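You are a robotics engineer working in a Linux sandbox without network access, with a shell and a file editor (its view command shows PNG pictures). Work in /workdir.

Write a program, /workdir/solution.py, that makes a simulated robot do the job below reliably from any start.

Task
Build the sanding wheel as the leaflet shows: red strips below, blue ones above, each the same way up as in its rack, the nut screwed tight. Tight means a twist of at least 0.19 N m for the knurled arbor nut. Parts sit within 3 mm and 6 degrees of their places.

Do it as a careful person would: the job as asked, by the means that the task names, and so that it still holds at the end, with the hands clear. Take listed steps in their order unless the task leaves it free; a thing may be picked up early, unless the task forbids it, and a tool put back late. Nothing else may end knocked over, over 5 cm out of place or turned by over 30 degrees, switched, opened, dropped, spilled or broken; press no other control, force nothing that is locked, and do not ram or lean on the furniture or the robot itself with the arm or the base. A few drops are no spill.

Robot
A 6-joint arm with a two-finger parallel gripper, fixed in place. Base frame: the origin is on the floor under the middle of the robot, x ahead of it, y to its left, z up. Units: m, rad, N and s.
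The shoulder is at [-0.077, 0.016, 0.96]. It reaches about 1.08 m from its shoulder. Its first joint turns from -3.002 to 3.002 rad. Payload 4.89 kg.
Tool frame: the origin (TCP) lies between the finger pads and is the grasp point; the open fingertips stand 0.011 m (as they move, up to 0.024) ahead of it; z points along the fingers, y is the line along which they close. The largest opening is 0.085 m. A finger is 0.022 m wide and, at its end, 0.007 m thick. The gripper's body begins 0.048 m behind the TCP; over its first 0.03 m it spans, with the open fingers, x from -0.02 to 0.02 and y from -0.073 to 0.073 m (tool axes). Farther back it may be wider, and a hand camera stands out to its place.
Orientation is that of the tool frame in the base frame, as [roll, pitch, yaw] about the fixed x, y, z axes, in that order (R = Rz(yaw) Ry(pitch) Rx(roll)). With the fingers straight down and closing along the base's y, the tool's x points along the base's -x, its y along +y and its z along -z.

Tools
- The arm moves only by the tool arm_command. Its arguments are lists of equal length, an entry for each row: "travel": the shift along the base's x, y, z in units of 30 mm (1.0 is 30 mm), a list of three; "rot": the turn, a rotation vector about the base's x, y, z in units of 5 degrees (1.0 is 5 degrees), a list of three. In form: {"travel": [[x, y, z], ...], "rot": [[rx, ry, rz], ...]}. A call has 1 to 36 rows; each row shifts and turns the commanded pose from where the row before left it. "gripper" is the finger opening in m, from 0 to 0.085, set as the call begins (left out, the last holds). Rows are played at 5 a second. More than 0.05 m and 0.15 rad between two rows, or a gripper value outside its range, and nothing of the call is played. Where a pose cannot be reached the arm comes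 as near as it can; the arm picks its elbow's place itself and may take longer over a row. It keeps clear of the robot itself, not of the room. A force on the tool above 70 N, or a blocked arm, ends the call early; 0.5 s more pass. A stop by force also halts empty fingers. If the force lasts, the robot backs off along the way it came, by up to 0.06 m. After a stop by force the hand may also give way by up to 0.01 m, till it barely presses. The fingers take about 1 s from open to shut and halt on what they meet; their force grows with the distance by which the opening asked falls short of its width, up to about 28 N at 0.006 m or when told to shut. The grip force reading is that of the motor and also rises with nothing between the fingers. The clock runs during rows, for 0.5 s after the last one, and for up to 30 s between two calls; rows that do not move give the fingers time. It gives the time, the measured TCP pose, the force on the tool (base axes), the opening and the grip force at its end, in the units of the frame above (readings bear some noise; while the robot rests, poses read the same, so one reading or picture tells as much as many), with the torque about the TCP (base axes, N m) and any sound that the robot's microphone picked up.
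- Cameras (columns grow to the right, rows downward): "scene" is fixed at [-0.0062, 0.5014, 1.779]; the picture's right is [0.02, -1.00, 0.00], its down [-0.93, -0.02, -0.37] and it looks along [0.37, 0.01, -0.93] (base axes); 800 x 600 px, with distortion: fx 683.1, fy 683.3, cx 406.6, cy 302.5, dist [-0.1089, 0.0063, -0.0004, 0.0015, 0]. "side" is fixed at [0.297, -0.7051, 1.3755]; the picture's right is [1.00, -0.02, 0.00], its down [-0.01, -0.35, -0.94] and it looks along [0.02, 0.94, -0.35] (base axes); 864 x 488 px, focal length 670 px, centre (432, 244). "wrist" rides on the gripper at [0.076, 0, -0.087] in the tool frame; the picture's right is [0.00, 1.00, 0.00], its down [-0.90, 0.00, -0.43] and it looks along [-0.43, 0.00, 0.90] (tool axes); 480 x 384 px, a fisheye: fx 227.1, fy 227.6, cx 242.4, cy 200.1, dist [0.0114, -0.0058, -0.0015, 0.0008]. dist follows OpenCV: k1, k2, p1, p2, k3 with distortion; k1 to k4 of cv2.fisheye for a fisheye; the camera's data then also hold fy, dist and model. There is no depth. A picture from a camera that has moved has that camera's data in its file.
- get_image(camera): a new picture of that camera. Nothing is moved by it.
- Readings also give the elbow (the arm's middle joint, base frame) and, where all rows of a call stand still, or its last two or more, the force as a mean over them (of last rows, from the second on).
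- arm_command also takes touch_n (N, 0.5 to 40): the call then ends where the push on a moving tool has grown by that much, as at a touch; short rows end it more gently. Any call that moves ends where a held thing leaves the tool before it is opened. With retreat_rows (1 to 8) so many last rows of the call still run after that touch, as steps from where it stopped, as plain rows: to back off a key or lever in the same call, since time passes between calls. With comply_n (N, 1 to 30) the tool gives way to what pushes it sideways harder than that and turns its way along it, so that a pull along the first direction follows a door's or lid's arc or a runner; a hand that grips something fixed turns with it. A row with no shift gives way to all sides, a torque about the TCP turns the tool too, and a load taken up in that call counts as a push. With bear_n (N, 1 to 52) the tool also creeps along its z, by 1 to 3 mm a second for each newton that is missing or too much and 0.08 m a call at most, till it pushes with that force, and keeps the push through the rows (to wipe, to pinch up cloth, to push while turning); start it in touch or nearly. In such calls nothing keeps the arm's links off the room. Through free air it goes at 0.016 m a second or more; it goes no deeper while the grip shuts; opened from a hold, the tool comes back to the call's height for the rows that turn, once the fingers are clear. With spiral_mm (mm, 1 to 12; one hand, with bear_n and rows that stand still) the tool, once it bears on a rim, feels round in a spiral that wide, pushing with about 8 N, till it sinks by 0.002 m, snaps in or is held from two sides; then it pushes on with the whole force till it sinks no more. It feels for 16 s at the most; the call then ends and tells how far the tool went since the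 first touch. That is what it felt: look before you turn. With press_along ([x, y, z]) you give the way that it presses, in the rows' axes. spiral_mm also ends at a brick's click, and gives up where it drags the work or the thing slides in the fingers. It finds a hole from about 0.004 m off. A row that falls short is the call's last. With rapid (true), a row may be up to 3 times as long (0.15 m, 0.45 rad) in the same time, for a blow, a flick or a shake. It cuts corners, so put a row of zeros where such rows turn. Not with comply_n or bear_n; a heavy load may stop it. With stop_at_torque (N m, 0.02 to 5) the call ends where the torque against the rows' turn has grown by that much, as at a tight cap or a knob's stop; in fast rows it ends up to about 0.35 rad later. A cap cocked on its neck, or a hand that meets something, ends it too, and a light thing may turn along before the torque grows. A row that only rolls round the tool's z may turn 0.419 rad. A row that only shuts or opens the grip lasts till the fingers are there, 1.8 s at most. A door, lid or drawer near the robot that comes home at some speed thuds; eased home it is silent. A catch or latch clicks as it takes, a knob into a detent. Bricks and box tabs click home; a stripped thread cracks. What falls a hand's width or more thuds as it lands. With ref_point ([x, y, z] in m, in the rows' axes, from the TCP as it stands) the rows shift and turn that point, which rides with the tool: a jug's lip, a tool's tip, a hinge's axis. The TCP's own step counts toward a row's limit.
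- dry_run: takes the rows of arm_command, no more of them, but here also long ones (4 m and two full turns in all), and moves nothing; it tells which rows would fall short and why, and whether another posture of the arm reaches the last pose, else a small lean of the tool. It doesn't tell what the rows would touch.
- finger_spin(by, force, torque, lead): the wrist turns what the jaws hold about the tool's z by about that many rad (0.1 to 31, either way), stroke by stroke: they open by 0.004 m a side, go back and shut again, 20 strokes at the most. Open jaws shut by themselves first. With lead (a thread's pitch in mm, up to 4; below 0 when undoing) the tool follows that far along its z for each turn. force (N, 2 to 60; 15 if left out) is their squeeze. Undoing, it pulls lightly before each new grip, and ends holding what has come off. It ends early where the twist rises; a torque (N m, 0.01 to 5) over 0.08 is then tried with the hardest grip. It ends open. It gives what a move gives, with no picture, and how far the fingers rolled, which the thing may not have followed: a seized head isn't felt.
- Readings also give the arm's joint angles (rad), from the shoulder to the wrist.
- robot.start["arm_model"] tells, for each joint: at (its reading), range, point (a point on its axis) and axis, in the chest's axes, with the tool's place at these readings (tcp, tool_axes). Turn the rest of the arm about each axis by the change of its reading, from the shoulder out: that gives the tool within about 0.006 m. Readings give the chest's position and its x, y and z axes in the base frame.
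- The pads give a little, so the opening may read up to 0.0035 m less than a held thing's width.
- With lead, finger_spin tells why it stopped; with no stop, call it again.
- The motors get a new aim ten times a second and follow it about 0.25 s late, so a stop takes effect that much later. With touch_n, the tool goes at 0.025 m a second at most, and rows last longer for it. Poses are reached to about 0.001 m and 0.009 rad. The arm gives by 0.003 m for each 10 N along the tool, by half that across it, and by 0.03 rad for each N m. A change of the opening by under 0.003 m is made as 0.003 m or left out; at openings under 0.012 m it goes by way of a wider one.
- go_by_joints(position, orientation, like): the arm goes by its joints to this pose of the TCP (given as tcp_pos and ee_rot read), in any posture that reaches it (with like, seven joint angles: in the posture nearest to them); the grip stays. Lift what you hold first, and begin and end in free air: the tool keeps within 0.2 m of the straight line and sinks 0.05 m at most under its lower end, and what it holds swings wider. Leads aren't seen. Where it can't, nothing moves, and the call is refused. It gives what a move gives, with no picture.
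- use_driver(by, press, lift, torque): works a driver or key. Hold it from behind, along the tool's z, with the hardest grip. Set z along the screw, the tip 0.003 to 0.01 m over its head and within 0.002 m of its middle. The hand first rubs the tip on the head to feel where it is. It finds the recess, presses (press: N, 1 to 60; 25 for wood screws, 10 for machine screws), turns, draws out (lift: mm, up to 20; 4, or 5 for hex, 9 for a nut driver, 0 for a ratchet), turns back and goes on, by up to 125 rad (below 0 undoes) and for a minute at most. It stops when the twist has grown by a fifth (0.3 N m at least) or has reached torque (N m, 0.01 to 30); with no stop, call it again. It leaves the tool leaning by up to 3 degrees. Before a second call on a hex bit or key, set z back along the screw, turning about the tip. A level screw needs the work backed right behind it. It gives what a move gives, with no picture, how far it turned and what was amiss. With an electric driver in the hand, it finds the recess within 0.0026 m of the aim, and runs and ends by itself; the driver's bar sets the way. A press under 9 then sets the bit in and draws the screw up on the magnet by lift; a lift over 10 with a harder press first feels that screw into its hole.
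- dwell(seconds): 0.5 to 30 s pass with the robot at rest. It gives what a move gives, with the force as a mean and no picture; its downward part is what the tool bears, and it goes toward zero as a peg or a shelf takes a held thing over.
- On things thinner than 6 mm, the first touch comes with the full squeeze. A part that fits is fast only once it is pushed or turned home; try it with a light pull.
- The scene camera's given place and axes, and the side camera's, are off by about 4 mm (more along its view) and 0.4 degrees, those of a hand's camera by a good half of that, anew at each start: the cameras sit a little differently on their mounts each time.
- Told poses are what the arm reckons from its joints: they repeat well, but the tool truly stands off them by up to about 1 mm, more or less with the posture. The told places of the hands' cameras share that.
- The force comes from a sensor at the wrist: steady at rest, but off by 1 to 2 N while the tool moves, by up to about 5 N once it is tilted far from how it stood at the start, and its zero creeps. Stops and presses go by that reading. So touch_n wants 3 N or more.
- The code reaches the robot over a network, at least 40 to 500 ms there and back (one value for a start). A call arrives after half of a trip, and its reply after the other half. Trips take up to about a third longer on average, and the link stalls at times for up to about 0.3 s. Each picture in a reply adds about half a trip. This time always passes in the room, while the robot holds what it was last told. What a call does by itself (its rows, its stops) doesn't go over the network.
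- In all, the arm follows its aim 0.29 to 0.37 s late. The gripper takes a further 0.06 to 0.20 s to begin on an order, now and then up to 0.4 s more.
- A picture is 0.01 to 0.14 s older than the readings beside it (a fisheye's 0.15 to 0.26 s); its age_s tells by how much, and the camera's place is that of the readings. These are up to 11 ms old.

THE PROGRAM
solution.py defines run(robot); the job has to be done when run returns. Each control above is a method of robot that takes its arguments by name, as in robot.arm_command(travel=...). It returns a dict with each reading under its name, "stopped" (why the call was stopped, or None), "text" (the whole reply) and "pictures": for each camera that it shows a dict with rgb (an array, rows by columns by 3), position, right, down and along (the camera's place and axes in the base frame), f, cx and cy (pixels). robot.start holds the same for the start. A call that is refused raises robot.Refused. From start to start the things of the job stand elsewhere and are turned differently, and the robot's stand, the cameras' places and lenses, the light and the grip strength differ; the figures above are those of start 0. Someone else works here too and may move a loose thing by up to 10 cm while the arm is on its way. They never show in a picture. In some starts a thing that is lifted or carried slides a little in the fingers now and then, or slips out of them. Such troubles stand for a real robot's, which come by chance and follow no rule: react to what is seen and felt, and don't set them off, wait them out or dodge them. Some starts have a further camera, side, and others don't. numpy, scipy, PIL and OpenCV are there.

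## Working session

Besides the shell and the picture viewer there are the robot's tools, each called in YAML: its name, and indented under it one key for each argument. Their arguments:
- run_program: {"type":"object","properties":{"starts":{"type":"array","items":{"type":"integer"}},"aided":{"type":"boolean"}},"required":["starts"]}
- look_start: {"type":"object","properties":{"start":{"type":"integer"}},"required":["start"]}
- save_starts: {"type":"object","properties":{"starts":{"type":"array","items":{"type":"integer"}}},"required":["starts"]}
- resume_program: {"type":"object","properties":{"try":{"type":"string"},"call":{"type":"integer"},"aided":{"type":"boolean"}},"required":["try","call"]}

Start 0 reads:
t: 0.0
tcp_pos: [-0.0203, 0.4738, 1.1712]
ee_rot: [-3.141, 0.0, 3.141]
ft_force: [0.0, 0.0, 0.0]
moment: [0.0, 0.0, 0.0]
width: 0.0853
finger_force: 0.0
joint angles: [1.456, -0.068, 0.0, 1.566, 1.496, 1.571, 1.456]
elbow: [0.0501, -0.0281, 1.384]
chest position: [-0.0, -0.0001, 0.9601]
chest axes: [[1.0, 0.0, 0.0], [0.0, 1.0, 0.0], [0.0, 0.0, 1.0]]
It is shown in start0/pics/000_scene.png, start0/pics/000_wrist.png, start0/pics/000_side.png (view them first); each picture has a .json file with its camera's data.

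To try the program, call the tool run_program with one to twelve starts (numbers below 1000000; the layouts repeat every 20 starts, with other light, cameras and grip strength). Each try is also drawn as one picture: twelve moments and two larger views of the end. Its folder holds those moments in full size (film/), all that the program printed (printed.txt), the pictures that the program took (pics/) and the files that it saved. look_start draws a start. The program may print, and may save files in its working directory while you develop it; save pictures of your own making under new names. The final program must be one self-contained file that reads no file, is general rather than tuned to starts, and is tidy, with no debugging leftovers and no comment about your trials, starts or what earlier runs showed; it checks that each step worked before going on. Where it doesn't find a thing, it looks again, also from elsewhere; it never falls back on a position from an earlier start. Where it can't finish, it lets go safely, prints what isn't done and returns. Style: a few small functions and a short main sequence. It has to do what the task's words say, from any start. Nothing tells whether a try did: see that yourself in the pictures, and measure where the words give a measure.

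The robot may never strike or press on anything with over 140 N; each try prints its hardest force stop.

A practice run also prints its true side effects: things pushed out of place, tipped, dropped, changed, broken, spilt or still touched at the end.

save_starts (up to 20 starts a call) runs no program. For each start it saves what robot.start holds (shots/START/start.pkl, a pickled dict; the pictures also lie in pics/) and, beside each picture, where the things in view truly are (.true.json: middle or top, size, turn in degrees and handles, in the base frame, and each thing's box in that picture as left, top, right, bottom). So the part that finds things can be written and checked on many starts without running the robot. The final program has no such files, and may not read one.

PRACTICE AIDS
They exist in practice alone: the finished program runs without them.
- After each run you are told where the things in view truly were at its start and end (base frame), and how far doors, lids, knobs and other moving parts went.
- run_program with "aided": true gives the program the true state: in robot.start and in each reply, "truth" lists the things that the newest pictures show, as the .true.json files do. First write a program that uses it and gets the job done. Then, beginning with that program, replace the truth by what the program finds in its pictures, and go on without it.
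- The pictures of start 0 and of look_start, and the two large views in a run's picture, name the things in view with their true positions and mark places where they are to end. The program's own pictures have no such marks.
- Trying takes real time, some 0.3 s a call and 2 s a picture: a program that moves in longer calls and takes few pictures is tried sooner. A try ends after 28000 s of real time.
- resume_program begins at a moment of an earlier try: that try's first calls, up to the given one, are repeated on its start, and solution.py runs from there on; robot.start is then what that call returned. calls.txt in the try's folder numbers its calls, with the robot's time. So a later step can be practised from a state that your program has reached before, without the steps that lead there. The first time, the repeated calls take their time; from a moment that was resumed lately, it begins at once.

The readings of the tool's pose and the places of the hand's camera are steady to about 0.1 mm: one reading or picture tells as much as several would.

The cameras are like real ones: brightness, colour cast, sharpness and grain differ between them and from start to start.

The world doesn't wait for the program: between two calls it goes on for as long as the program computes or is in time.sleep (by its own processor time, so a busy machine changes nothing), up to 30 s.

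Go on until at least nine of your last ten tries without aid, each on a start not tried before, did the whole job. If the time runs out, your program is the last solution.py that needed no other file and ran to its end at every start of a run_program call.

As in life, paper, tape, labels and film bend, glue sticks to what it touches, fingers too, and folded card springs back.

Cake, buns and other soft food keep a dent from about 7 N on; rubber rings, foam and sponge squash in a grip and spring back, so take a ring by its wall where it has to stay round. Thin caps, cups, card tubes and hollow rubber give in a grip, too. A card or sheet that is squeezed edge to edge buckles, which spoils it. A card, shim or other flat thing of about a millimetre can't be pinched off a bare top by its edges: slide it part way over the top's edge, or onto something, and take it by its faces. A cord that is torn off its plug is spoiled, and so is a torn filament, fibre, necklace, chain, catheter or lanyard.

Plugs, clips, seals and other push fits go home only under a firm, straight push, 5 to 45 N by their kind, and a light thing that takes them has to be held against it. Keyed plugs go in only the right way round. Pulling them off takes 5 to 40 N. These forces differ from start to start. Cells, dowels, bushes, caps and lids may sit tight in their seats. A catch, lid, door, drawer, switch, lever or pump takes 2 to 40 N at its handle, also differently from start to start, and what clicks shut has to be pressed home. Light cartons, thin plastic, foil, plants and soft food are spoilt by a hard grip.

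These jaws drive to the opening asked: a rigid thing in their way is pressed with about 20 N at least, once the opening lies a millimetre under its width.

```bash
cd /workdir; ls -laR . | head -60; for f in start0/pics/*.json; do echo $f; cat $f; echo; done; nproc; free -g; python3 --version
```

```text
.:
total 16
drwxr-xr-x  4 agent agent 4096 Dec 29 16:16 .
drwxr-xr-x 22 root  root  4096 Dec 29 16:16 ..
drwxr-xr-x  2 agent agent 4096 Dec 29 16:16 pics
drwxr-xr-x  3 agent agent 4096 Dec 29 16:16 start0

./pics:
total 8
drwxr-xr-x 2 agent agent 4096 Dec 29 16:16 .
drwxr-xr-x 4 agent agent 4096 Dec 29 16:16 ..

./start0:
total 12
drwxr-xr-x 3 agent agent 4096 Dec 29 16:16 .
drwxr-xr-x 4 agent agent 4096 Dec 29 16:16 ..
drwxr-xr-x 2 agent agent 4096 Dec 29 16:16 pics

./start0/pics:
total 1556
drwxr-xr-x 2 agent agent   4096 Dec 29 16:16 .
drwxr-xr-x 3 agent agent   4096 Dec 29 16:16 ..
-rw-r--r-- 1 agent agent    275 Jan  1  1970 000_scene.json
-rw-r--r-- 1 agent agent 766071 Jan  1  1970 000_scene.png
-rw-r--r-- 1 agent agent    198 Jan  1  1970 000_side.json
-rw-r--r-- 1 agent agent 531027 Jan  1  1970 000_side.png
-rw-r--r-- 1 agent agent    275 Jan  1  1970 000_wrist.json
-rw-r--r-- 1 agent agent 269599 Jan  1  1970 000_wrist.png
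start0/pics/000_scene.json
{"position": [-0.0062, 0.5014, 1.779], "right": [0.0167, -0.9999, 0.0], "down": [-0.9298, -0.0155, -0.3676], "along": [0.3676, 0.0061, -0.93], "f": 683.1, "cx": 406.6, "cy": 302.5, "fy": 683.3, "dist": [-0.1089, 0.0063, -0.0004, 0.0015, 0], "model": "radial", "age_s": 0.035}
start0/pics/000_side.json
{"position": [0.297, -0.7051, 1.3755], "right": [0.9998, -0.0219, 0.0], "down": [-0.0076, -0.3498, -0.9368], "along": [0.0205, 0.9366, -0.3498], "f": 670.4, "cx": 432.0, "cy": 244.0, "age_s": 0.016}
start0/pics/000_wrist.json
{"position": [-0.0968, 0.4733, 1.2577], "right": [-0.0006, 1.0, -0.0008], "down": [0.9015, 0.0009, 0.4329], "along": [0.4329, -0.0003, -0.9015], "f": 227.1, "cx": 242.4, "cy": 200.1, "fy": 227.6, "dist": [0.0114, -0.0058, -0.0015, 0.0008], "model": "fisheye", "age_s": 0.193}
2
               total        used        free      shared  buff/cache   available
Mem:               3           0           3           0           0           3
Swap:              0           0           0
Python 3.13.15
```

View /workdir/start0/pics/000_scene.png

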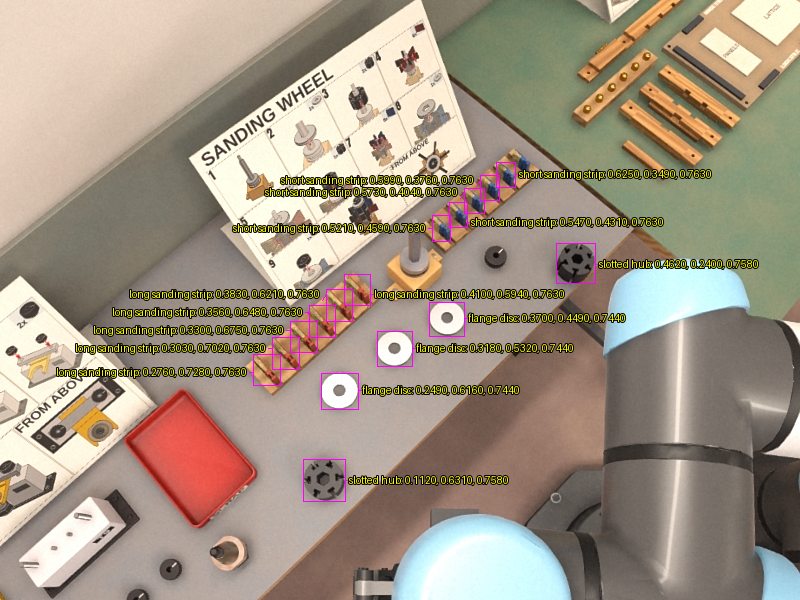

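View /workdir/start0/pics/000_wrist.png

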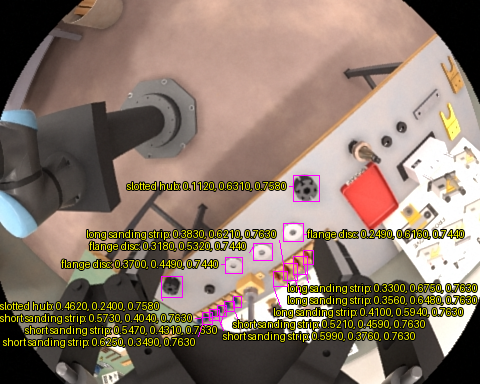

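View /workdir/start0/pics/000_side.png

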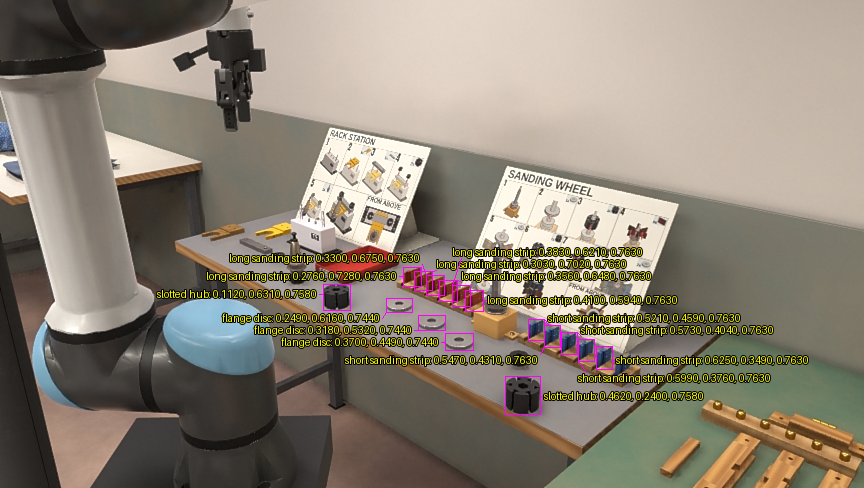

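save_starts:
  starts: [0,1,2,3,4,5,6,7,8,9,10,11,12,13,14,15,16,17,18,19]

```text
shots/0: start.pkl, pics/000_scene.true.json, pics/000_wrist.true.json, pics/000_side.true.json
shots/1: start.pkl, pics/000_scene.true.json, pics/000_wrist.true.json, pics/000_side.true.json
shots/2: start.pkl, pics/000_scene.true.json, pics/000_wrist.true.json, pics/000_side.true.json
shots/3: start.pkl, pics/000_scene.true.json, pics/000_wrist.true.json, pics/000_side.true.json
shots/4: start.pkl, pics/000_scene.true.json, pics/000_wrist.true.json, pics/000_side.true.json
shots/5: start.pkl, pics/000_scene.true.json, pics/000_wrist.true.json, pics/000_side.true.json
shots/6: start.pkl, pics/000_scene.true.json, pics/000_wrist.true.json, pics/000_side.true.json
shots/7: start.pkl, pics/000_scene.true.json, pics/000_wrist.true.json, pics/000_side.true.json
shots/8: start.pkl, pics/000_scene.true.json, pics/000_wrist.true.json, pics/000_side.true.json
shots/9: start.pkl, pics/000_scene.true.json, pics/000_wrist.true.json, pics/000_side.true.json
shots/10: start.pkl, pics/000_scene.true.json, pics/000_wrist.true.json, pics/000_side.true.json
shots/11: start.pkl, pics/000_scene.true.json, pics/000_wrist.true.json, pics/000_side.true.json
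shots/12: start.pkl, pics/000_scene.true.json, pics/000_wrist.true.json, pics/000_side.true.json
shots/13: start.pkl, pics/000_scene.true.json, pics/000_wrist.true.json, pics/000_side.true.json
shots/14: start.pkl, pics/000_scene.true.json, pics/000_wrist.true.json, pics/000_side.true.json
shots/15: start.pkl, pics/000_scene.true.json, pics/000_wrist.true.json, pics/000_side.true.json
shots/16: start.pkl, pics/000_scene.true.json, pics/000_wrist.true.json, pics/000_side.true.json
shots/17: start.pkl, pics/000_scene.true.json, pics/000_wrist.true.json, pics/000_side.true.json
shots/18: start.pkl, pics/000_scene.true.json, pics/000_wrist.true.json, pics/000_side.true.json
shots/19: start.pkl, pics/000_scene.true.json, pics/000_wrist.true.json, pics/000_side.true.json
```

```bash
cd /workdir; ls -la shots/0 shots/0/pics; cat shots/0/pics/000_scene.true.json; echo; python3 -c "
import pickle,numpy as np
d=pickle.load(open('shots/0/start.pkl','rb'))
for k,v in d.items():
    if k=='pictures':
        for c,p in v.items(): print(c,{a:(b.shape if a=='rgb' else b) for a,b in p.items()})
    else: print(k,repr(v))
"; pip list 2>/dev/null
```

```text
shots/0:
total 3200
drwxr-xr-x  3 agent agent    4096 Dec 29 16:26 .
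drwxr-xr-x 22 agent agent    4096 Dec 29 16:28 ..
drwxr-xr-x  2 agent agent    4096 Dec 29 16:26 pics
-rw-r--r--  1 agent agent 3261095 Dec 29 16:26 start.pkl

shots/0/pics:
total 1564
drwxr-xr-x 2 agent agent   4096 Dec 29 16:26 .
drwxr-xr-x 3 agent agent   4096 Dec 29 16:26 ..
-rw-r--r-- 1 agent agent    275 Jan  1  1970 000_scene.json
-rw-r--r-- 1 agent agent 772200 Jan  1  1970 000_scene.png
-rw-r--r-- 1 agent agent   2850 Jan  1  1970 000_scene.true.json
-rw-r--r-- 1 agent agent    198 Jan  1  1970 000_side.json
-rw-r--r-- 1 agent agent 532165 Jan  1  1970 000_side.png
-rw-r--r-- 1 agent agent   2850 Jan  1  1970 000_side.true.json
-rw-r--r-- 1 agent agent    275 Jan  1  1970 000_wrist.json
-rw-r--r-- 1 agent agent 261611 Jan  1  1970 000_wrist.png
-rw-r--r-- 1 agent agent   2792 Jan  1  1970 000_wrist.true.json
{"time_s": 0.0, "things": [{"name": "flange disc", "centre": [0.249, 0.616, 0.744], "size": [0.056, 0.056, 0.008], "yaw": 27.0, "tilt": 0, "foot_top_z": [0.74, 0.748], "box": [321, 373, 358, 409]}, {"name": "flange disc", "centre": [0.318, 0.532, 0.744], "size": [0.056, 0.056, 0.008], "yaw": 100.0, "tilt": 0, "foot_top_z": [0.74, 0.748], "box": [377, 331, 412, 366]}, {"name": "flange disc", "centre": [0.37, 0.449, 0.744], "size": [0.056, 0.056, 0.008], "yaw": -15.0, "tilt": 0, "foot_top_z": [0.74, 0.748], "box": [429, 302, 464, 336]}, {"name": "slotted hub", "centre": [0.112, 0.631, 0.758], "size": [0.056, 0.056, 0.036], "yaw": -23.0, "tilt": 0, "foot_top_z": [0.74, 0.776], "box": [303, 459, 345, 501]}, {"name": "long sanding strip", "centre": [0.276, 0.728, 0.763], "size": [0.05, 0.008, 0.035], "yaw": 45.0, "tilt": 0, "foot_top_z": [0.746, 0.781], "box": [253, 354, 280, 385]}, {"name": "long sanding strip", "centre": [0.303, 0.702, 0.763], "size": [0.05, 0.008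, 0.035], "yaw": 45.0, "tilt": 0, "foot_top_z": [0.746, 0.781], "box": [272, 337, 299, 369]}, {"name": "long sanding strip", "centre": [0.33, 0.675, 0.763], "size": [0.05, 0.008, 0.035], "yaw": 45.0, "tilt": 0, "foot_top_z": [0.746, 0.781], "box": [290, 321, 317, 352]}, {"name": "long sanding strip", "centre": [0.356, 0.648, 0.763], "size": [0.05, 0.008, 0.035], "yaw": 45.0, "tilt": 0, "foot_top_z": [0.746, 0.781], "box": [309, 305, 335, 337]}, {"name": "long sanding strip", "centre": [0.383, 0.621, 0.763], "size": [0.05, 0.008, 0.035], "yaw": 45.0, "tilt": 0, "foot_top_z": [0.746, 0.781], "box": [326, 289, 352, 321]}, {"name": "long sanding strip", "centre": [0.41, 0.594, 0.763], "size": [0.05, 0.008, 0.035], "yaw": 45.0, "tilt": 0, "foot_top_z": [0.746, 0.781], "box": [344, 274, 370, 305]}, {"name": "slotted hub", "centre": [0.462, 0.24, 0.758], "size": [0.056, 0.056, 0.036], "yaw": -13.0, "tilt": 0, "foot_top_z": [0.74, 0.776], "box": [556, 243, 595, 283]}, {"name": "short sanding strip", "centre": [0.521, 0.459, 0.763], "size": [0.036, 0.008, 0.035], "yaw": 43.0, "tilt": 1, "foot_top_z": [0.746, 0.781], "box": [432, 215, 450, 241]}, {"name": "short sanding strip", "centre": [0.547, 0.431, 0.763], "size": [0.036, 0.008, 0.035], "yaw": 43.0, "tilt": 1, "foot_top_z": [0.746, 0.781], "box": [449, 202, 467, 227]}, {"name": "short sanding strip", "centre": [0.573, 0.404, 0.763], "size": [0.036, 0.008, 0.035], "yaw": 43.0, "tilt": 1, "foot_top_z": [0.746, 0.781], "box": [464, 188, 484, 213]}, {"name": "short sanding strip", "centre": [0.599, 0.376, 0.763], "size": [0.036, 0.008, 0.035], "yaw": 43.0, "tilt": 1, "foot_top_z": [0.746, 0.781], "box": [480, 175, 499, 200]}, {"name": "short sanding strip", "centre": [0.625, 0.349, 0.763], "size": [0.036, 0.008, 0.035], "yaw": 43.0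, "tilt": 1, "foot_top_z": [0.746, 0.781], "box": [496, 162, 515, 187]}]}
stopped None
text 't: 0.0\ntcp_pos: [-0.0203, 0.4738, 1.1712]\nee_rot: [-3.141, 0.0, 3.141]\nft_force: [0.0, 0.0, 0.0]\nmoment: [0.0, 0.0, 0.0]\nwidth: 0.0853\nfinger_force: 0.0\njoint angles: [1.456, -0.068, 0.0, 1.566, 1.496, 1.571, 1.456]\nelbow: [0.0501, -0.0281, 1.384]\nchest position: [-0.0, -0.0001, 0.9601]\nchest axes: [[1.0, 0.0, 0.0], [0.0, 1.0, 0.0], [0.0, 0.0, 1.0]]'
t 0.0
tcp_pos [-0.0203, 0.4738, 1.1712]
ee_rot [-3.141, 0.0, 3.141]
ft_force [0.0, 0.0, 0.0]
moment [0.0, 0.0, 0.0]
width 0.0853
finger_force 0.0
joint angles [1.456, -0.068, 0.0, 1.566, 1.496, 1.571, 1.456]
elbow [0.0501, -0.0281, 1.384]
chest position [-0.0, -0.0001, 0.9601]
chest axes [[1.0, 0.0, 0.0], [0.0, 1.0, 0.0], [0.0, 0.0, 1.0]]
scene {'position': array([-0.0062,  0.5014,  1.779 ]), 'right': array([ 0.0167, -0.9999,  0.    ]), 'down': array([-0.9298, -0.0155, -0.3676]), 'along': array([ 0.3676,  0.0061, -0.93  ]), 'f': 683.1, 'cx': 406.6, 'cy': 302.5, 'fy': 683.3, 'dist': array([-0.1089,  0.0063, -0.0004,  0.0015,  0.    ]), 'model': 'radial', 'age_s': 0.035, 'rgb': (600, 800, 3)}
wrist {'position': array([-0.0968,  0.4733,  1.2577]), 'right': array([-6.e-04,  1.e+00, -8.e-04]), 'down': array([9.015e-01, 9.000e-04, 4.329e-01]), 'along': array([ 4.329e-01, -3.000e-04, -9.015e-01]), 'f': 227.1, 'cx': 242.4, 'cy': 200.1, 'fy': 227.6, 'dist': array([ 0.0114, -0.0058, -0.0015,  0.0008]), 'model': 'fisheye', 'age_s': 0.193, 'rgb': (384, 480, 3)}
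side {'position': array([ 0.297 , -0.7051,  1.3755]), 'right': array([ 0.9998, -0.0219,  0.    ]), 'down': array([-0.0076, -0.3498, -0.9368]), 'along': array([ 0.0205,  0.9366, -0.3498]), 'f': 670.4, 'cx': 432.0, 'cy': 244.0, 'age_s': 0.016, 'rgb': (488, 864, 3)}
arm_model {'at': [1.45595, -0.06877, 0.0, 1.56504, 1.49592, 1.57115, 1.45526], 'range': [[-2.96706, 2.96706], [-1.65806, 1.95477], [0.0, 0.0], [0.03491, 2.86234], [-1.15192, 4.76475], [-2.96706, 2.96706], [-3.05433, 3.05433]], 'point': [[0.06, 0.0, 0.0], [-0.0771, 0.0158, 0.0], [-0.0771, 0.0158, 0.0], [0.0497, -0.0282, 0.424], [0.0945, 0.3601, 0.4532], [-0.0317, 0.3746, 0.4532], [-0.0202, 0.4739, 0.3532]], 'axis': [[0.0, 0.0, 1.0], [-0.9934, 0.1145, 0.0], [0.0, 0.0, 0.0], [-0.9934, 0.1145, 0.0], [0.9934, -0.1145, 0.0], [-0.1145, -0.9934, 0.0003], [0.0003, -0.0004, -1.0]], 'slides': [False, False, False, False, False, False, False], 'tcp': [-0.0202, 0.4739, 0.2111], 'tool_axes': [[-1.0, -0.0007, -0.0003], [-0.0007, 1.0, -0.0004], [0.0003, -0.0004, -1.0]]}
```

View /workdir/shots/0/pics/000_scene.png

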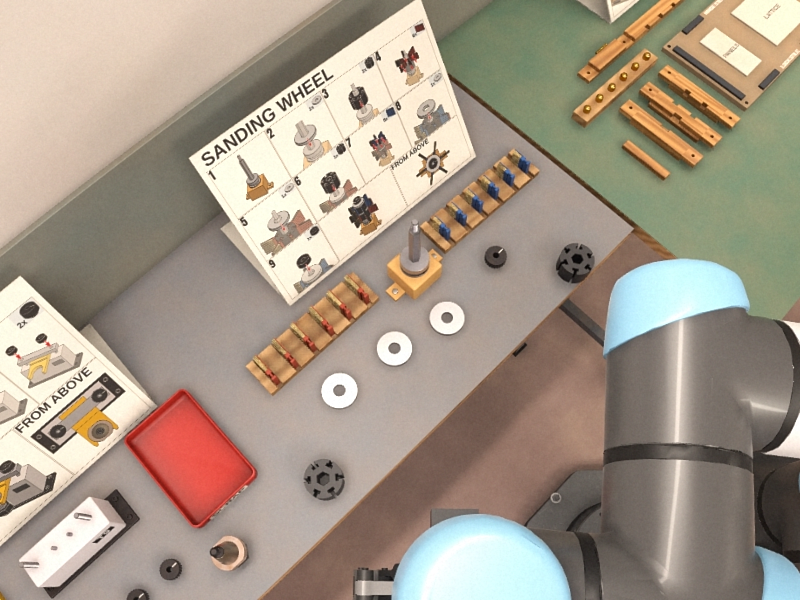

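```bash
cd /workdir; mkdir -p v; python3 -c "
import cv2,numpy as np
im=cv2.imread('shots/0/pics/000_scene.png')
cv2.imwrite('v/a.png',cv2.resize(im[0:420,180:620],None,fx=3,fy=3,interpolation=cv2.INTER_CUBIC))
im=cv2.imread('shots/0/pics/000_side.png')
cv2.imwrite('v/b.png',cv2.resize(im[150:430,370:700],None,fx=4,fy=4,interpolation=cv2.INTER_CUBIC))
for k in range(2):
  ims=[cv2.resize(cv2.imread(f'shots/{i}/pics/000_scene.png'),(480,360),interpolation=cv2.INTER_AREA) for i in range(k*10,k*10+10)]
  ims+= [ims[0]*0]*2
  cv2.imwrite(f'v/m{k}.png',np.vstack([np.hstack(ims[r*4:r*4+4]) for r in range(3)]))
"
```

```text
(no output)
```

View /workdir/v/a.png

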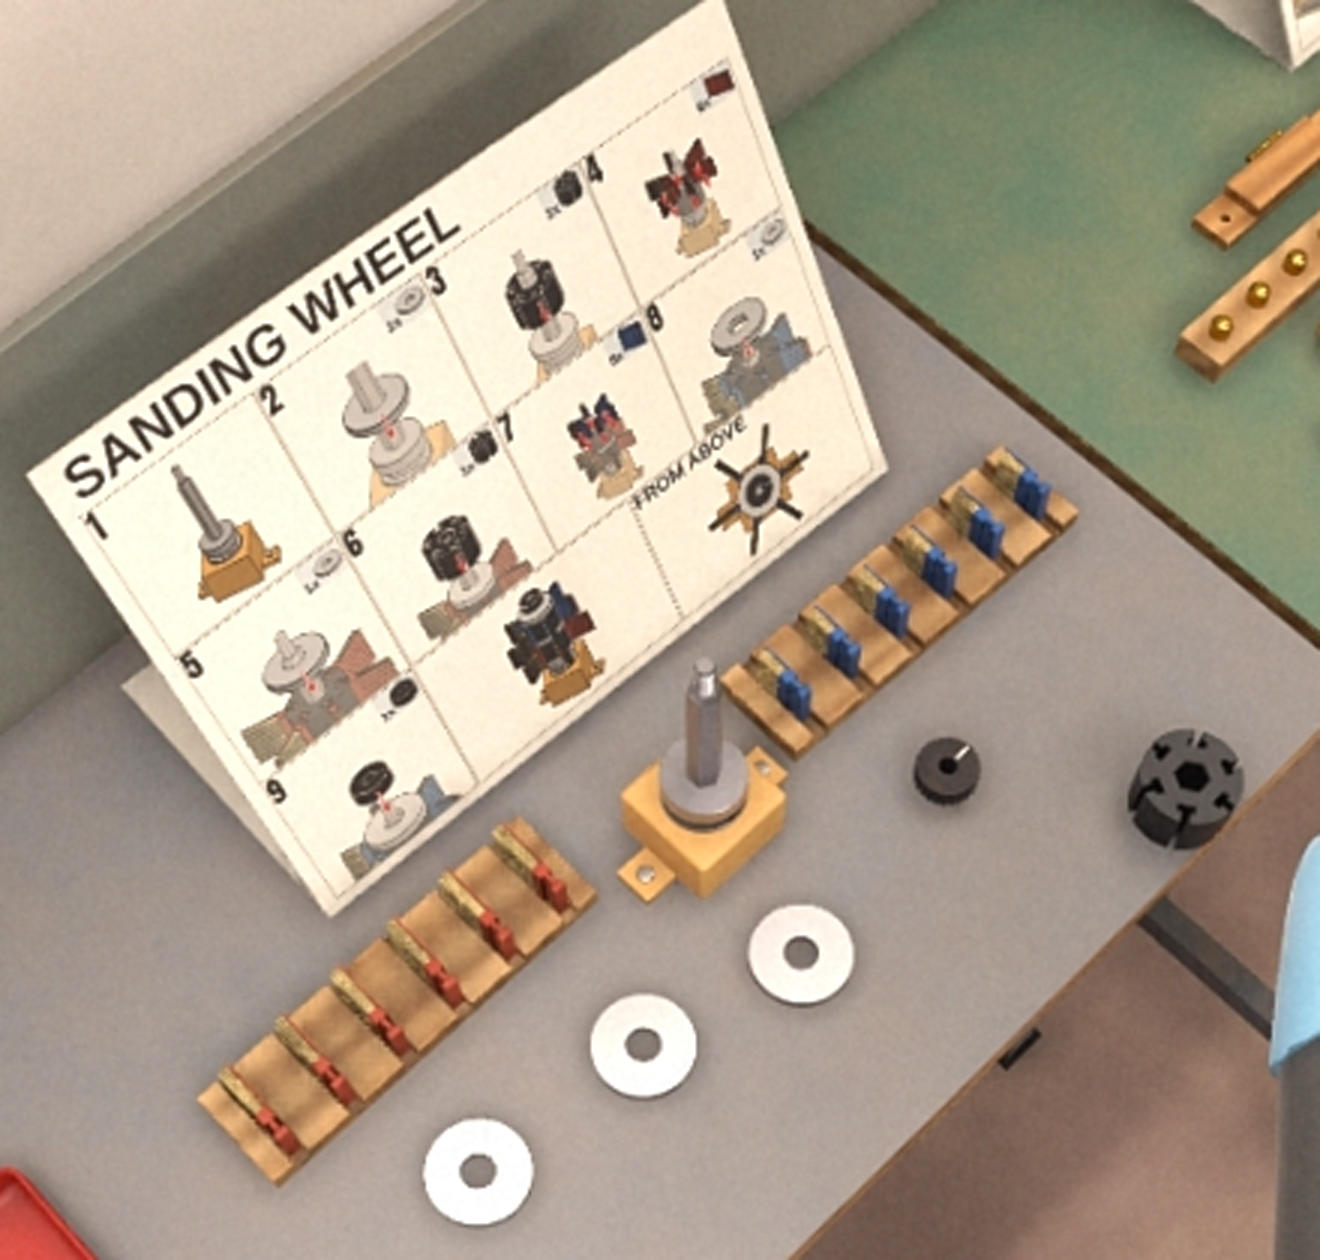

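View /workdir/v/b.png

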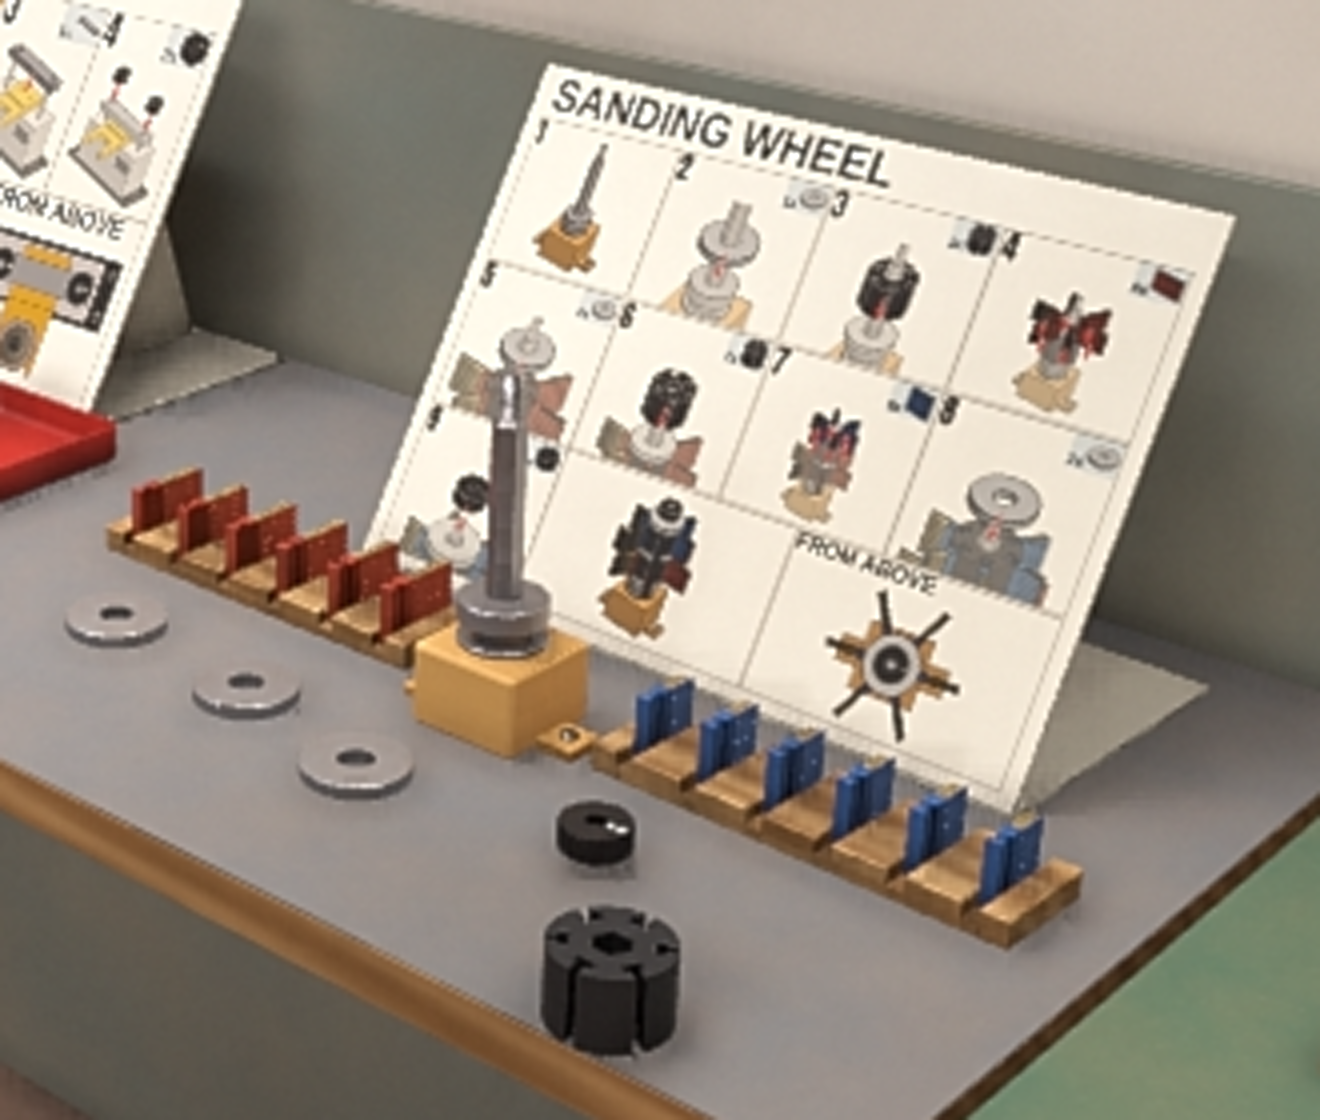

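View /workdir/v/m0.png

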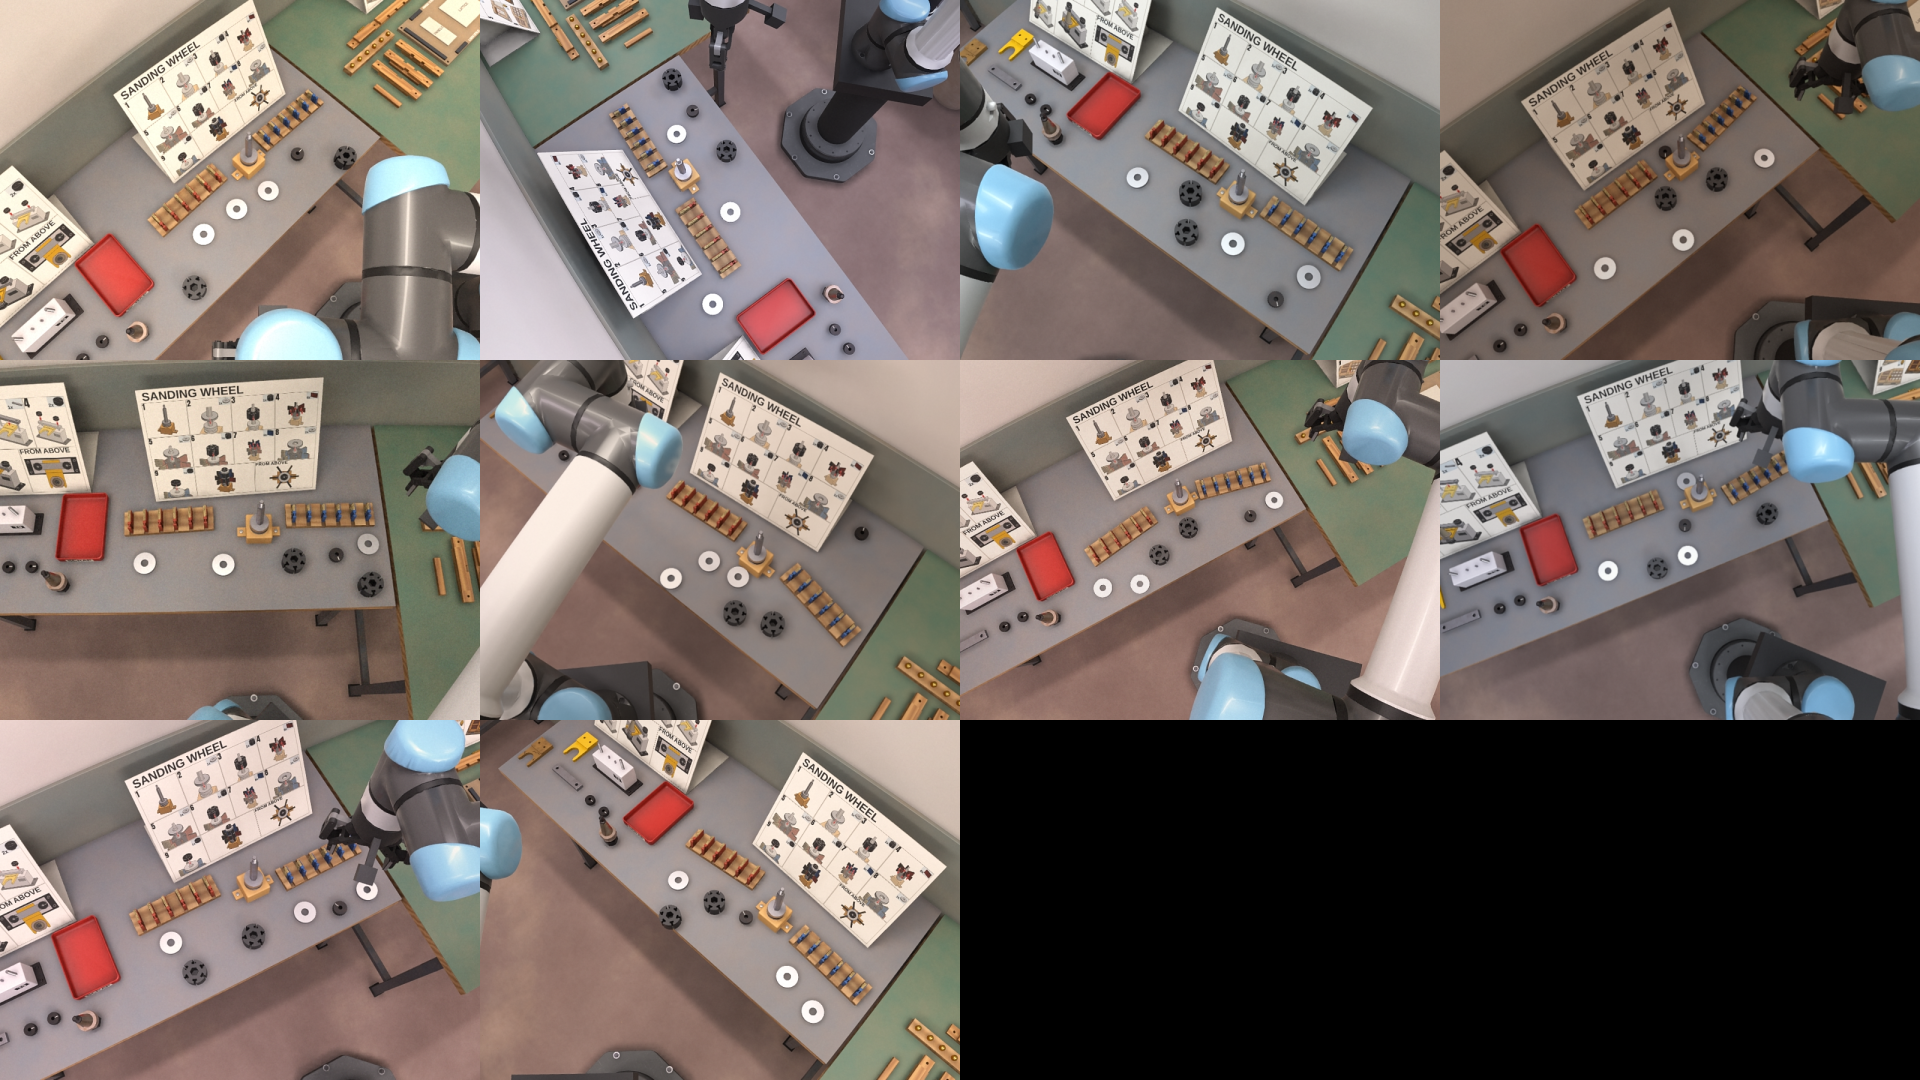

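View /workdir/v/m1.png

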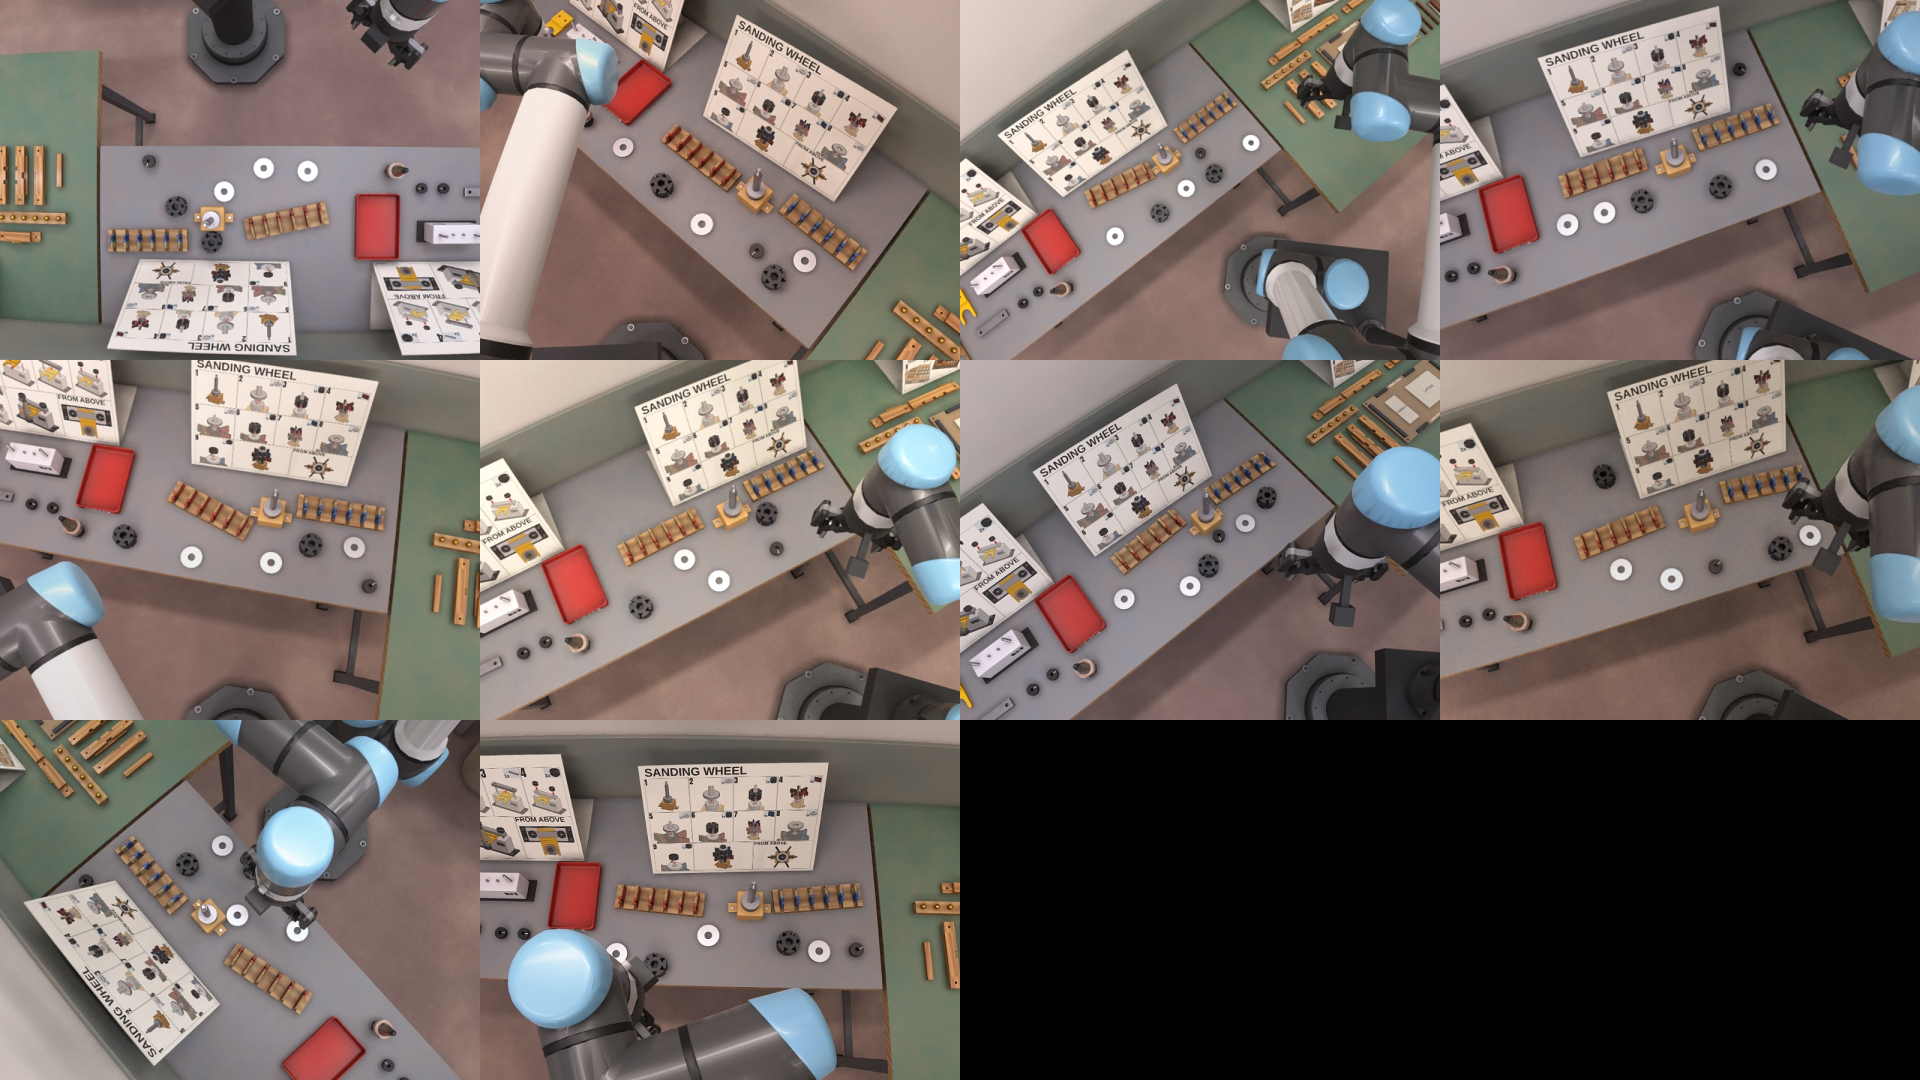

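```bash
cd /workdir; python3 -c "
import json,pickle,numpy as np
names={}
for i in range(20):
    d=pickle.load(open(f'shots/{i}/start.pkl','rb'))
    print(i,'tcp',d['tcp_pos'],d['ee_rot'],d['joint angles'],'chest',d['chest position'],list(d['pictures']), 'scene',d['pictures']['scene']['position'],d['pictures']['scene']['rgb'].shape,d['pictures']['scene']['f'], 'wr',d['pictures']['wrist']['f'],d['pictures']['wrist']['rgb'].shape,d['pictures']['wrist'].get('model'))
    T={}
    for c in ['scene','wrist','side']:
        for t in json.load(open(f'shots/{i}/pics/000_{c}.true.json'))['things']:
            T[(t['name'],tuple(t['centre']))]=t
    for k,t in sorted(T.items()):
        names.setdefault((k[0],tuple(t['size']),tuple(t['foot_top_z'])),[]).append(i)
for k,v in names.items(): print(k,sorted(set(v)))
"
```

```text
0 tcp [-0.0203, 0.4738, 1.1712] [-3.141, 0.0, 3.141] [1.456, -0.068, 0.0, 1.566, 1.496, 1.571, 1.456] chest [-0.0, -0.0001, 0.9601] ['scene', 'wrist', 'side'] scene [-0.0062  0.5014  1.779 ] (600, 800, 3) 683.1 wr 227.1 (384, 480, 3) fisheye
1 tcp [0.4687, 0.3077, 1.2018] [-3.142, 0.0, 3.141] [0.38, 0.014, 0.0, 1.405, 1.419, 1.571, 0.38] chest [0.0002, 0.0002, 0.9598] ['scene', 'wrist', 'side'] scene [0.4083 0.6905 1.8365] (600, 800, 3) 663.2 wr 227.1 (384, 480, 3) fisheye
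2 tcp [0.1445, 0.4262, 1.1858] [-3.141, 0.004, -3.142] [1.063, -0.18, 0.0, 1.623, 1.447, 1.573, 1.063] chest [-0.0, -0.0, 0.9598] ['scene', 'wrist', 'side'] scene [0.375  0.1217 1.7608] (600, 800, 3) 740.8 wr 227.1 (384, 480, 3) fisheye
3 tcp [0.4867, 0.1955, 1.1298] [3.142, 0.0, 3.142] [0.14, -0.099, 0.0, 1.698, 1.599, 1.571, 0.14] chest [-0.0, -0.0001, 0.96] ['scene', 'wrist', 'side'] scene [0.0298 0.4088 1.8189] (600, 800, 3) 715.1 wr 227.1 (384, 480, 3) fisheye
4 tcp [0.5374, 0.1579, 1.1763] [-3.141, 0.0, 3.142] [0.049, -0.014, 0.0, 1.499, 1.487, 1.571, 0.049] chest [0.0001, 0.0001, 0.96] ['scene', 'wrist', 'side'] scene [0.1255 0.1881 1.7959] (600, 800, 3) 740.8 wr 227.1 (384, 480, 3) fisheye
5 tcp [0.1968, 0.4314, 1.1588] [-3.142, 0.0, -3.141] [0.963, -0.14, 0.0, 1.66, 1.52, 1.571, 0.963] chest [0.0, 0.0002, 0.96] ['scene', 'wrist', 'side'] scene [ 0.3194 -0.043   1.8148] (600, 800, 3) 740.8 wr 227.1 (384, 480, 3) fisheye
6 tcp [0.5473, 0.0764, 1.1873] [3.141, 0.002, 3.142] [-0.119, -0.037, 0.0, 1.492, 1.457, 1.571, -0.119] chest [-0.0001, -0.0002, 0.9599] ['scene', 'wrist', 'side'] scene [0.1434 0.2297 1.8127] (600, 800, 3) 615.0 wr 227.1 (384, 480, 3) fisheye
7 tcp [0.4632, 0.3221, 1.1565] [-3.142, 0.0, 3.142] [0.412, 0.016, 0.0, 1.52, 1.536, 1.571, 0.41] chest [-0.0001, -0.0001, 0.96] ['scene', 'wrist', 'side'] scene [0.11   0.3426 1.805 ] (600, 800, 3) 639.3 wr 227.1 (384, 480, 3) fisheye
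8 tcp [0.4863, 0.3848, 1.1293] [3.141, 0.0, 3.142] [0.499, 0.157, 0.0, 1.435, 1.592, 1.571, 0.499] chest [-0.0001, 0.0002, 0.9601] ['scene', 'wrist', 'side'] scene [0.1445 0.4743 1.7609] (600, 800, 3) 707.5 wr 227.1 (384, 480, 3) fisheye
9 tcp [-0.0249, 0.4735, 1.1897] [3.14, 0.002, -3.14] [1.466, -0.065, 0.0, 1.513, 1.45, 1.571, 1.466] chest [0.0001, -0.0001, 0.9601] ['scene', 'wrist', 'side'] scene [0.3692 0.1137 1.8416] (600, 800, 3) 740.8 wr 227.1 (384, 480, 3) fisheye
10 tcp [0.0671, 0.5234, 1.1541] [3.14, -0.002, -3.14] [1.297, 0.033, 0.0, 1.51, 1.543, 1.569, 1.295] chest [0.0001, -0.0001, 0.9601] ['scene', 'wrist', 'side'] scene [0.3838 0.5506 1.86  ] (600, 800, 3) 669.4 wr 227.1 (384, 480, 3) fisheye
11 tcp [0.0407, 0.5588, 1.1269] [3.141, 0.0, 3.141] [1.363, 0.12, 0.0, 1.484, 1.604, 1.571, 1.363] chest [-0.0, 0.0, 0.9599] ['scene', 'wrist', 'side'] scene [0.3113 0.0977 1.8188] (600, 800, 3) 740.8 wr 227.1 (384, 480, 3) fisheye
12 tcp [0.4323, 0.1184, 1.157] [-3.142, 0.0, 3.14] [-0.042, -0.295, 0.0, 1.784, 1.489, 1.571, -0.042] chest [0.0, -0.0001, 0.9601] ['scene', 'wrist', 'side'] scene [0.0906 0.3382 1.8193] (600, 800, 3) 565.9 wr 227.1 (384, 480, 3) fisheye
13 tcp [0.4206, 0.2126, 1.1613] [-3.142, 0.002, 3.142] [0.208, -0.223, 0.0, 1.721, 1.499, 1.571, 0.206] chest [-0.0001, 0.0001, 0.96] ['scene', 'wrist', 'side'] scene [0.0686 0.3286 1.8526] (600, 800, 3) 740.8 wr 227.1 (384, 480, 3) fisheye
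14 tcp [-0.0494, 0.5507, 1.1538] [3.142, 0.0, -3.142] [1.525, 0.126, 0.0, 1.408, 1.534, 1.571, 1.525] chest [-0.0001, -0.0001, 0.9601] ['scene', 'wrist', 'side'] scene [0.2282 0.2957 1.8451] (600, 800, 3) 740.8 wr 227.1 (384, 480, 3) fisheye
15 tcp [0.3153, 0.3311, 1.1332] [3.142, 0.002, 3.141] [0.588, -0.229, 0.0, 1.796, 1.569, 1.571, 0.588] chest [0.0002, -0.0001, 0.9601] ['scene', 'wrist', 'side'] scene [0.03   0.4679 1.8217] (600, 800, 3) 709.4 wr 227.1 (384, 480, 3) fisheye
16 tcp [0.2102, 0.4009, 1.1912] [-3.141, 0.0, 3.141] [0.894, -0.192, 0.0, 1.62, 1.428, 1.571, 0.895] chest [0.0001, -0.0001, 0.96] ['scene', 'wrist', 'side'] scene [0.0227 0.5574 1.772 ] (600, 800, 3) 649.6 wr 227.1 (384, 480, 3) fisheye
17 tcp [0.3675, 0.271, 1.1808] [-3.142, -0.001, -3.14] [0.389, -0.241, 0.0, 1.682, 1.44, 1.571, 0.387] chest [-0.0001, -0.0001, 0.9602] ['scene', 'wrist', 'side'] scene [0.1064 0.363  1.7549] (600, 800, 3) 689.1 wr 227.1 (384, 480, 3) fisheye
18 tcp [0.5265, 0.1914, 1.158] [3.141, -0.002, 3.142] [0.12, -0.012, 0.0, 1.545, 1.531, 1.571, 0.12] chest [0.0001, 0.0, 0.9598] ['scene', 'wrist', 'side'] scene [0.6576 0.2526 1.8756] (600, 800, 3) 740.8 wr 227.1 (384, 480, 3) fisheye
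19 tcp [0.1083, 0.427, 1.2105] [3.142, 0.0, -3.141] [1.141, -0.182, 0.0, 1.56, 1.381, 1.571, 1.141] chest [-0.0002, 0.0, 0.9598] ['scene', 'wrist', 'side'] scene [0.1616 0.3042 1.8325] (600, 800, 3) 740.8 wr 227.1 (384, 480, 3) fisheye
('flange disc', (0.056, 0.056, 0.008), (0.74, 0.748)) [0, 1, 2, 3, 4, 5, 6, 7, 8, 9, 10, 11, 12, 13, 14, 15, 16, 17, 18, 19]
('long sanding strip', (0.05, 0.008, 0.035), (0.746, 0.781)) [0, 1, 2, 3, 4, 5, 6, 7, 8, 9, 10, 11, 12, 13, 14, 15, 16, 17, 18, 19]
('short sanding strip', (0.036, 0.008, 0.035), (0.746, 0.781)) [0, 1, 2, 3, 4, 5, 6, 7, 8, 9, 10, 11, 12, 13, 14, 15, 16, 17, 18, 19]
('slotted hub', (0.056, 0.056, 0.036), (0.74, 0.776)) [0, 1, 2, 3, 4, 5, 6, 7, 8, 9, 10, 11, 12, 13, 14, 15, 16, 17, 18, 19]
```

look_start:
  start: 10

```text
t: 0.0
tcp_pos: [0.0671, 0.5234, 1.1541]
ee_rot: [3.14, -0.002, -3.14]
ft_force: [0.0, 0.0, 0.0]
moment: [0.0, 0.0, 0.0]
width: 0.0851
finger_force: 0.0
joint angles: [1.297, 0.033, 0.0, 1.51, 1.543, 1.569, 1.295]
elbow: [0.057, 0.0152, 1.385]
chest position: [0.0001, -0.0001, 0.9601]
chest axes: [[1.0, 0.0, 0.0], [0.0, 1.0, 0.0], [0.0, 0.0, 1.0]]
pictures: runs/002_start10/pics/000_scene.png, runs/002_start10/pics/000_wrist.png, runs/002_start10/pics/000_side.png
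```

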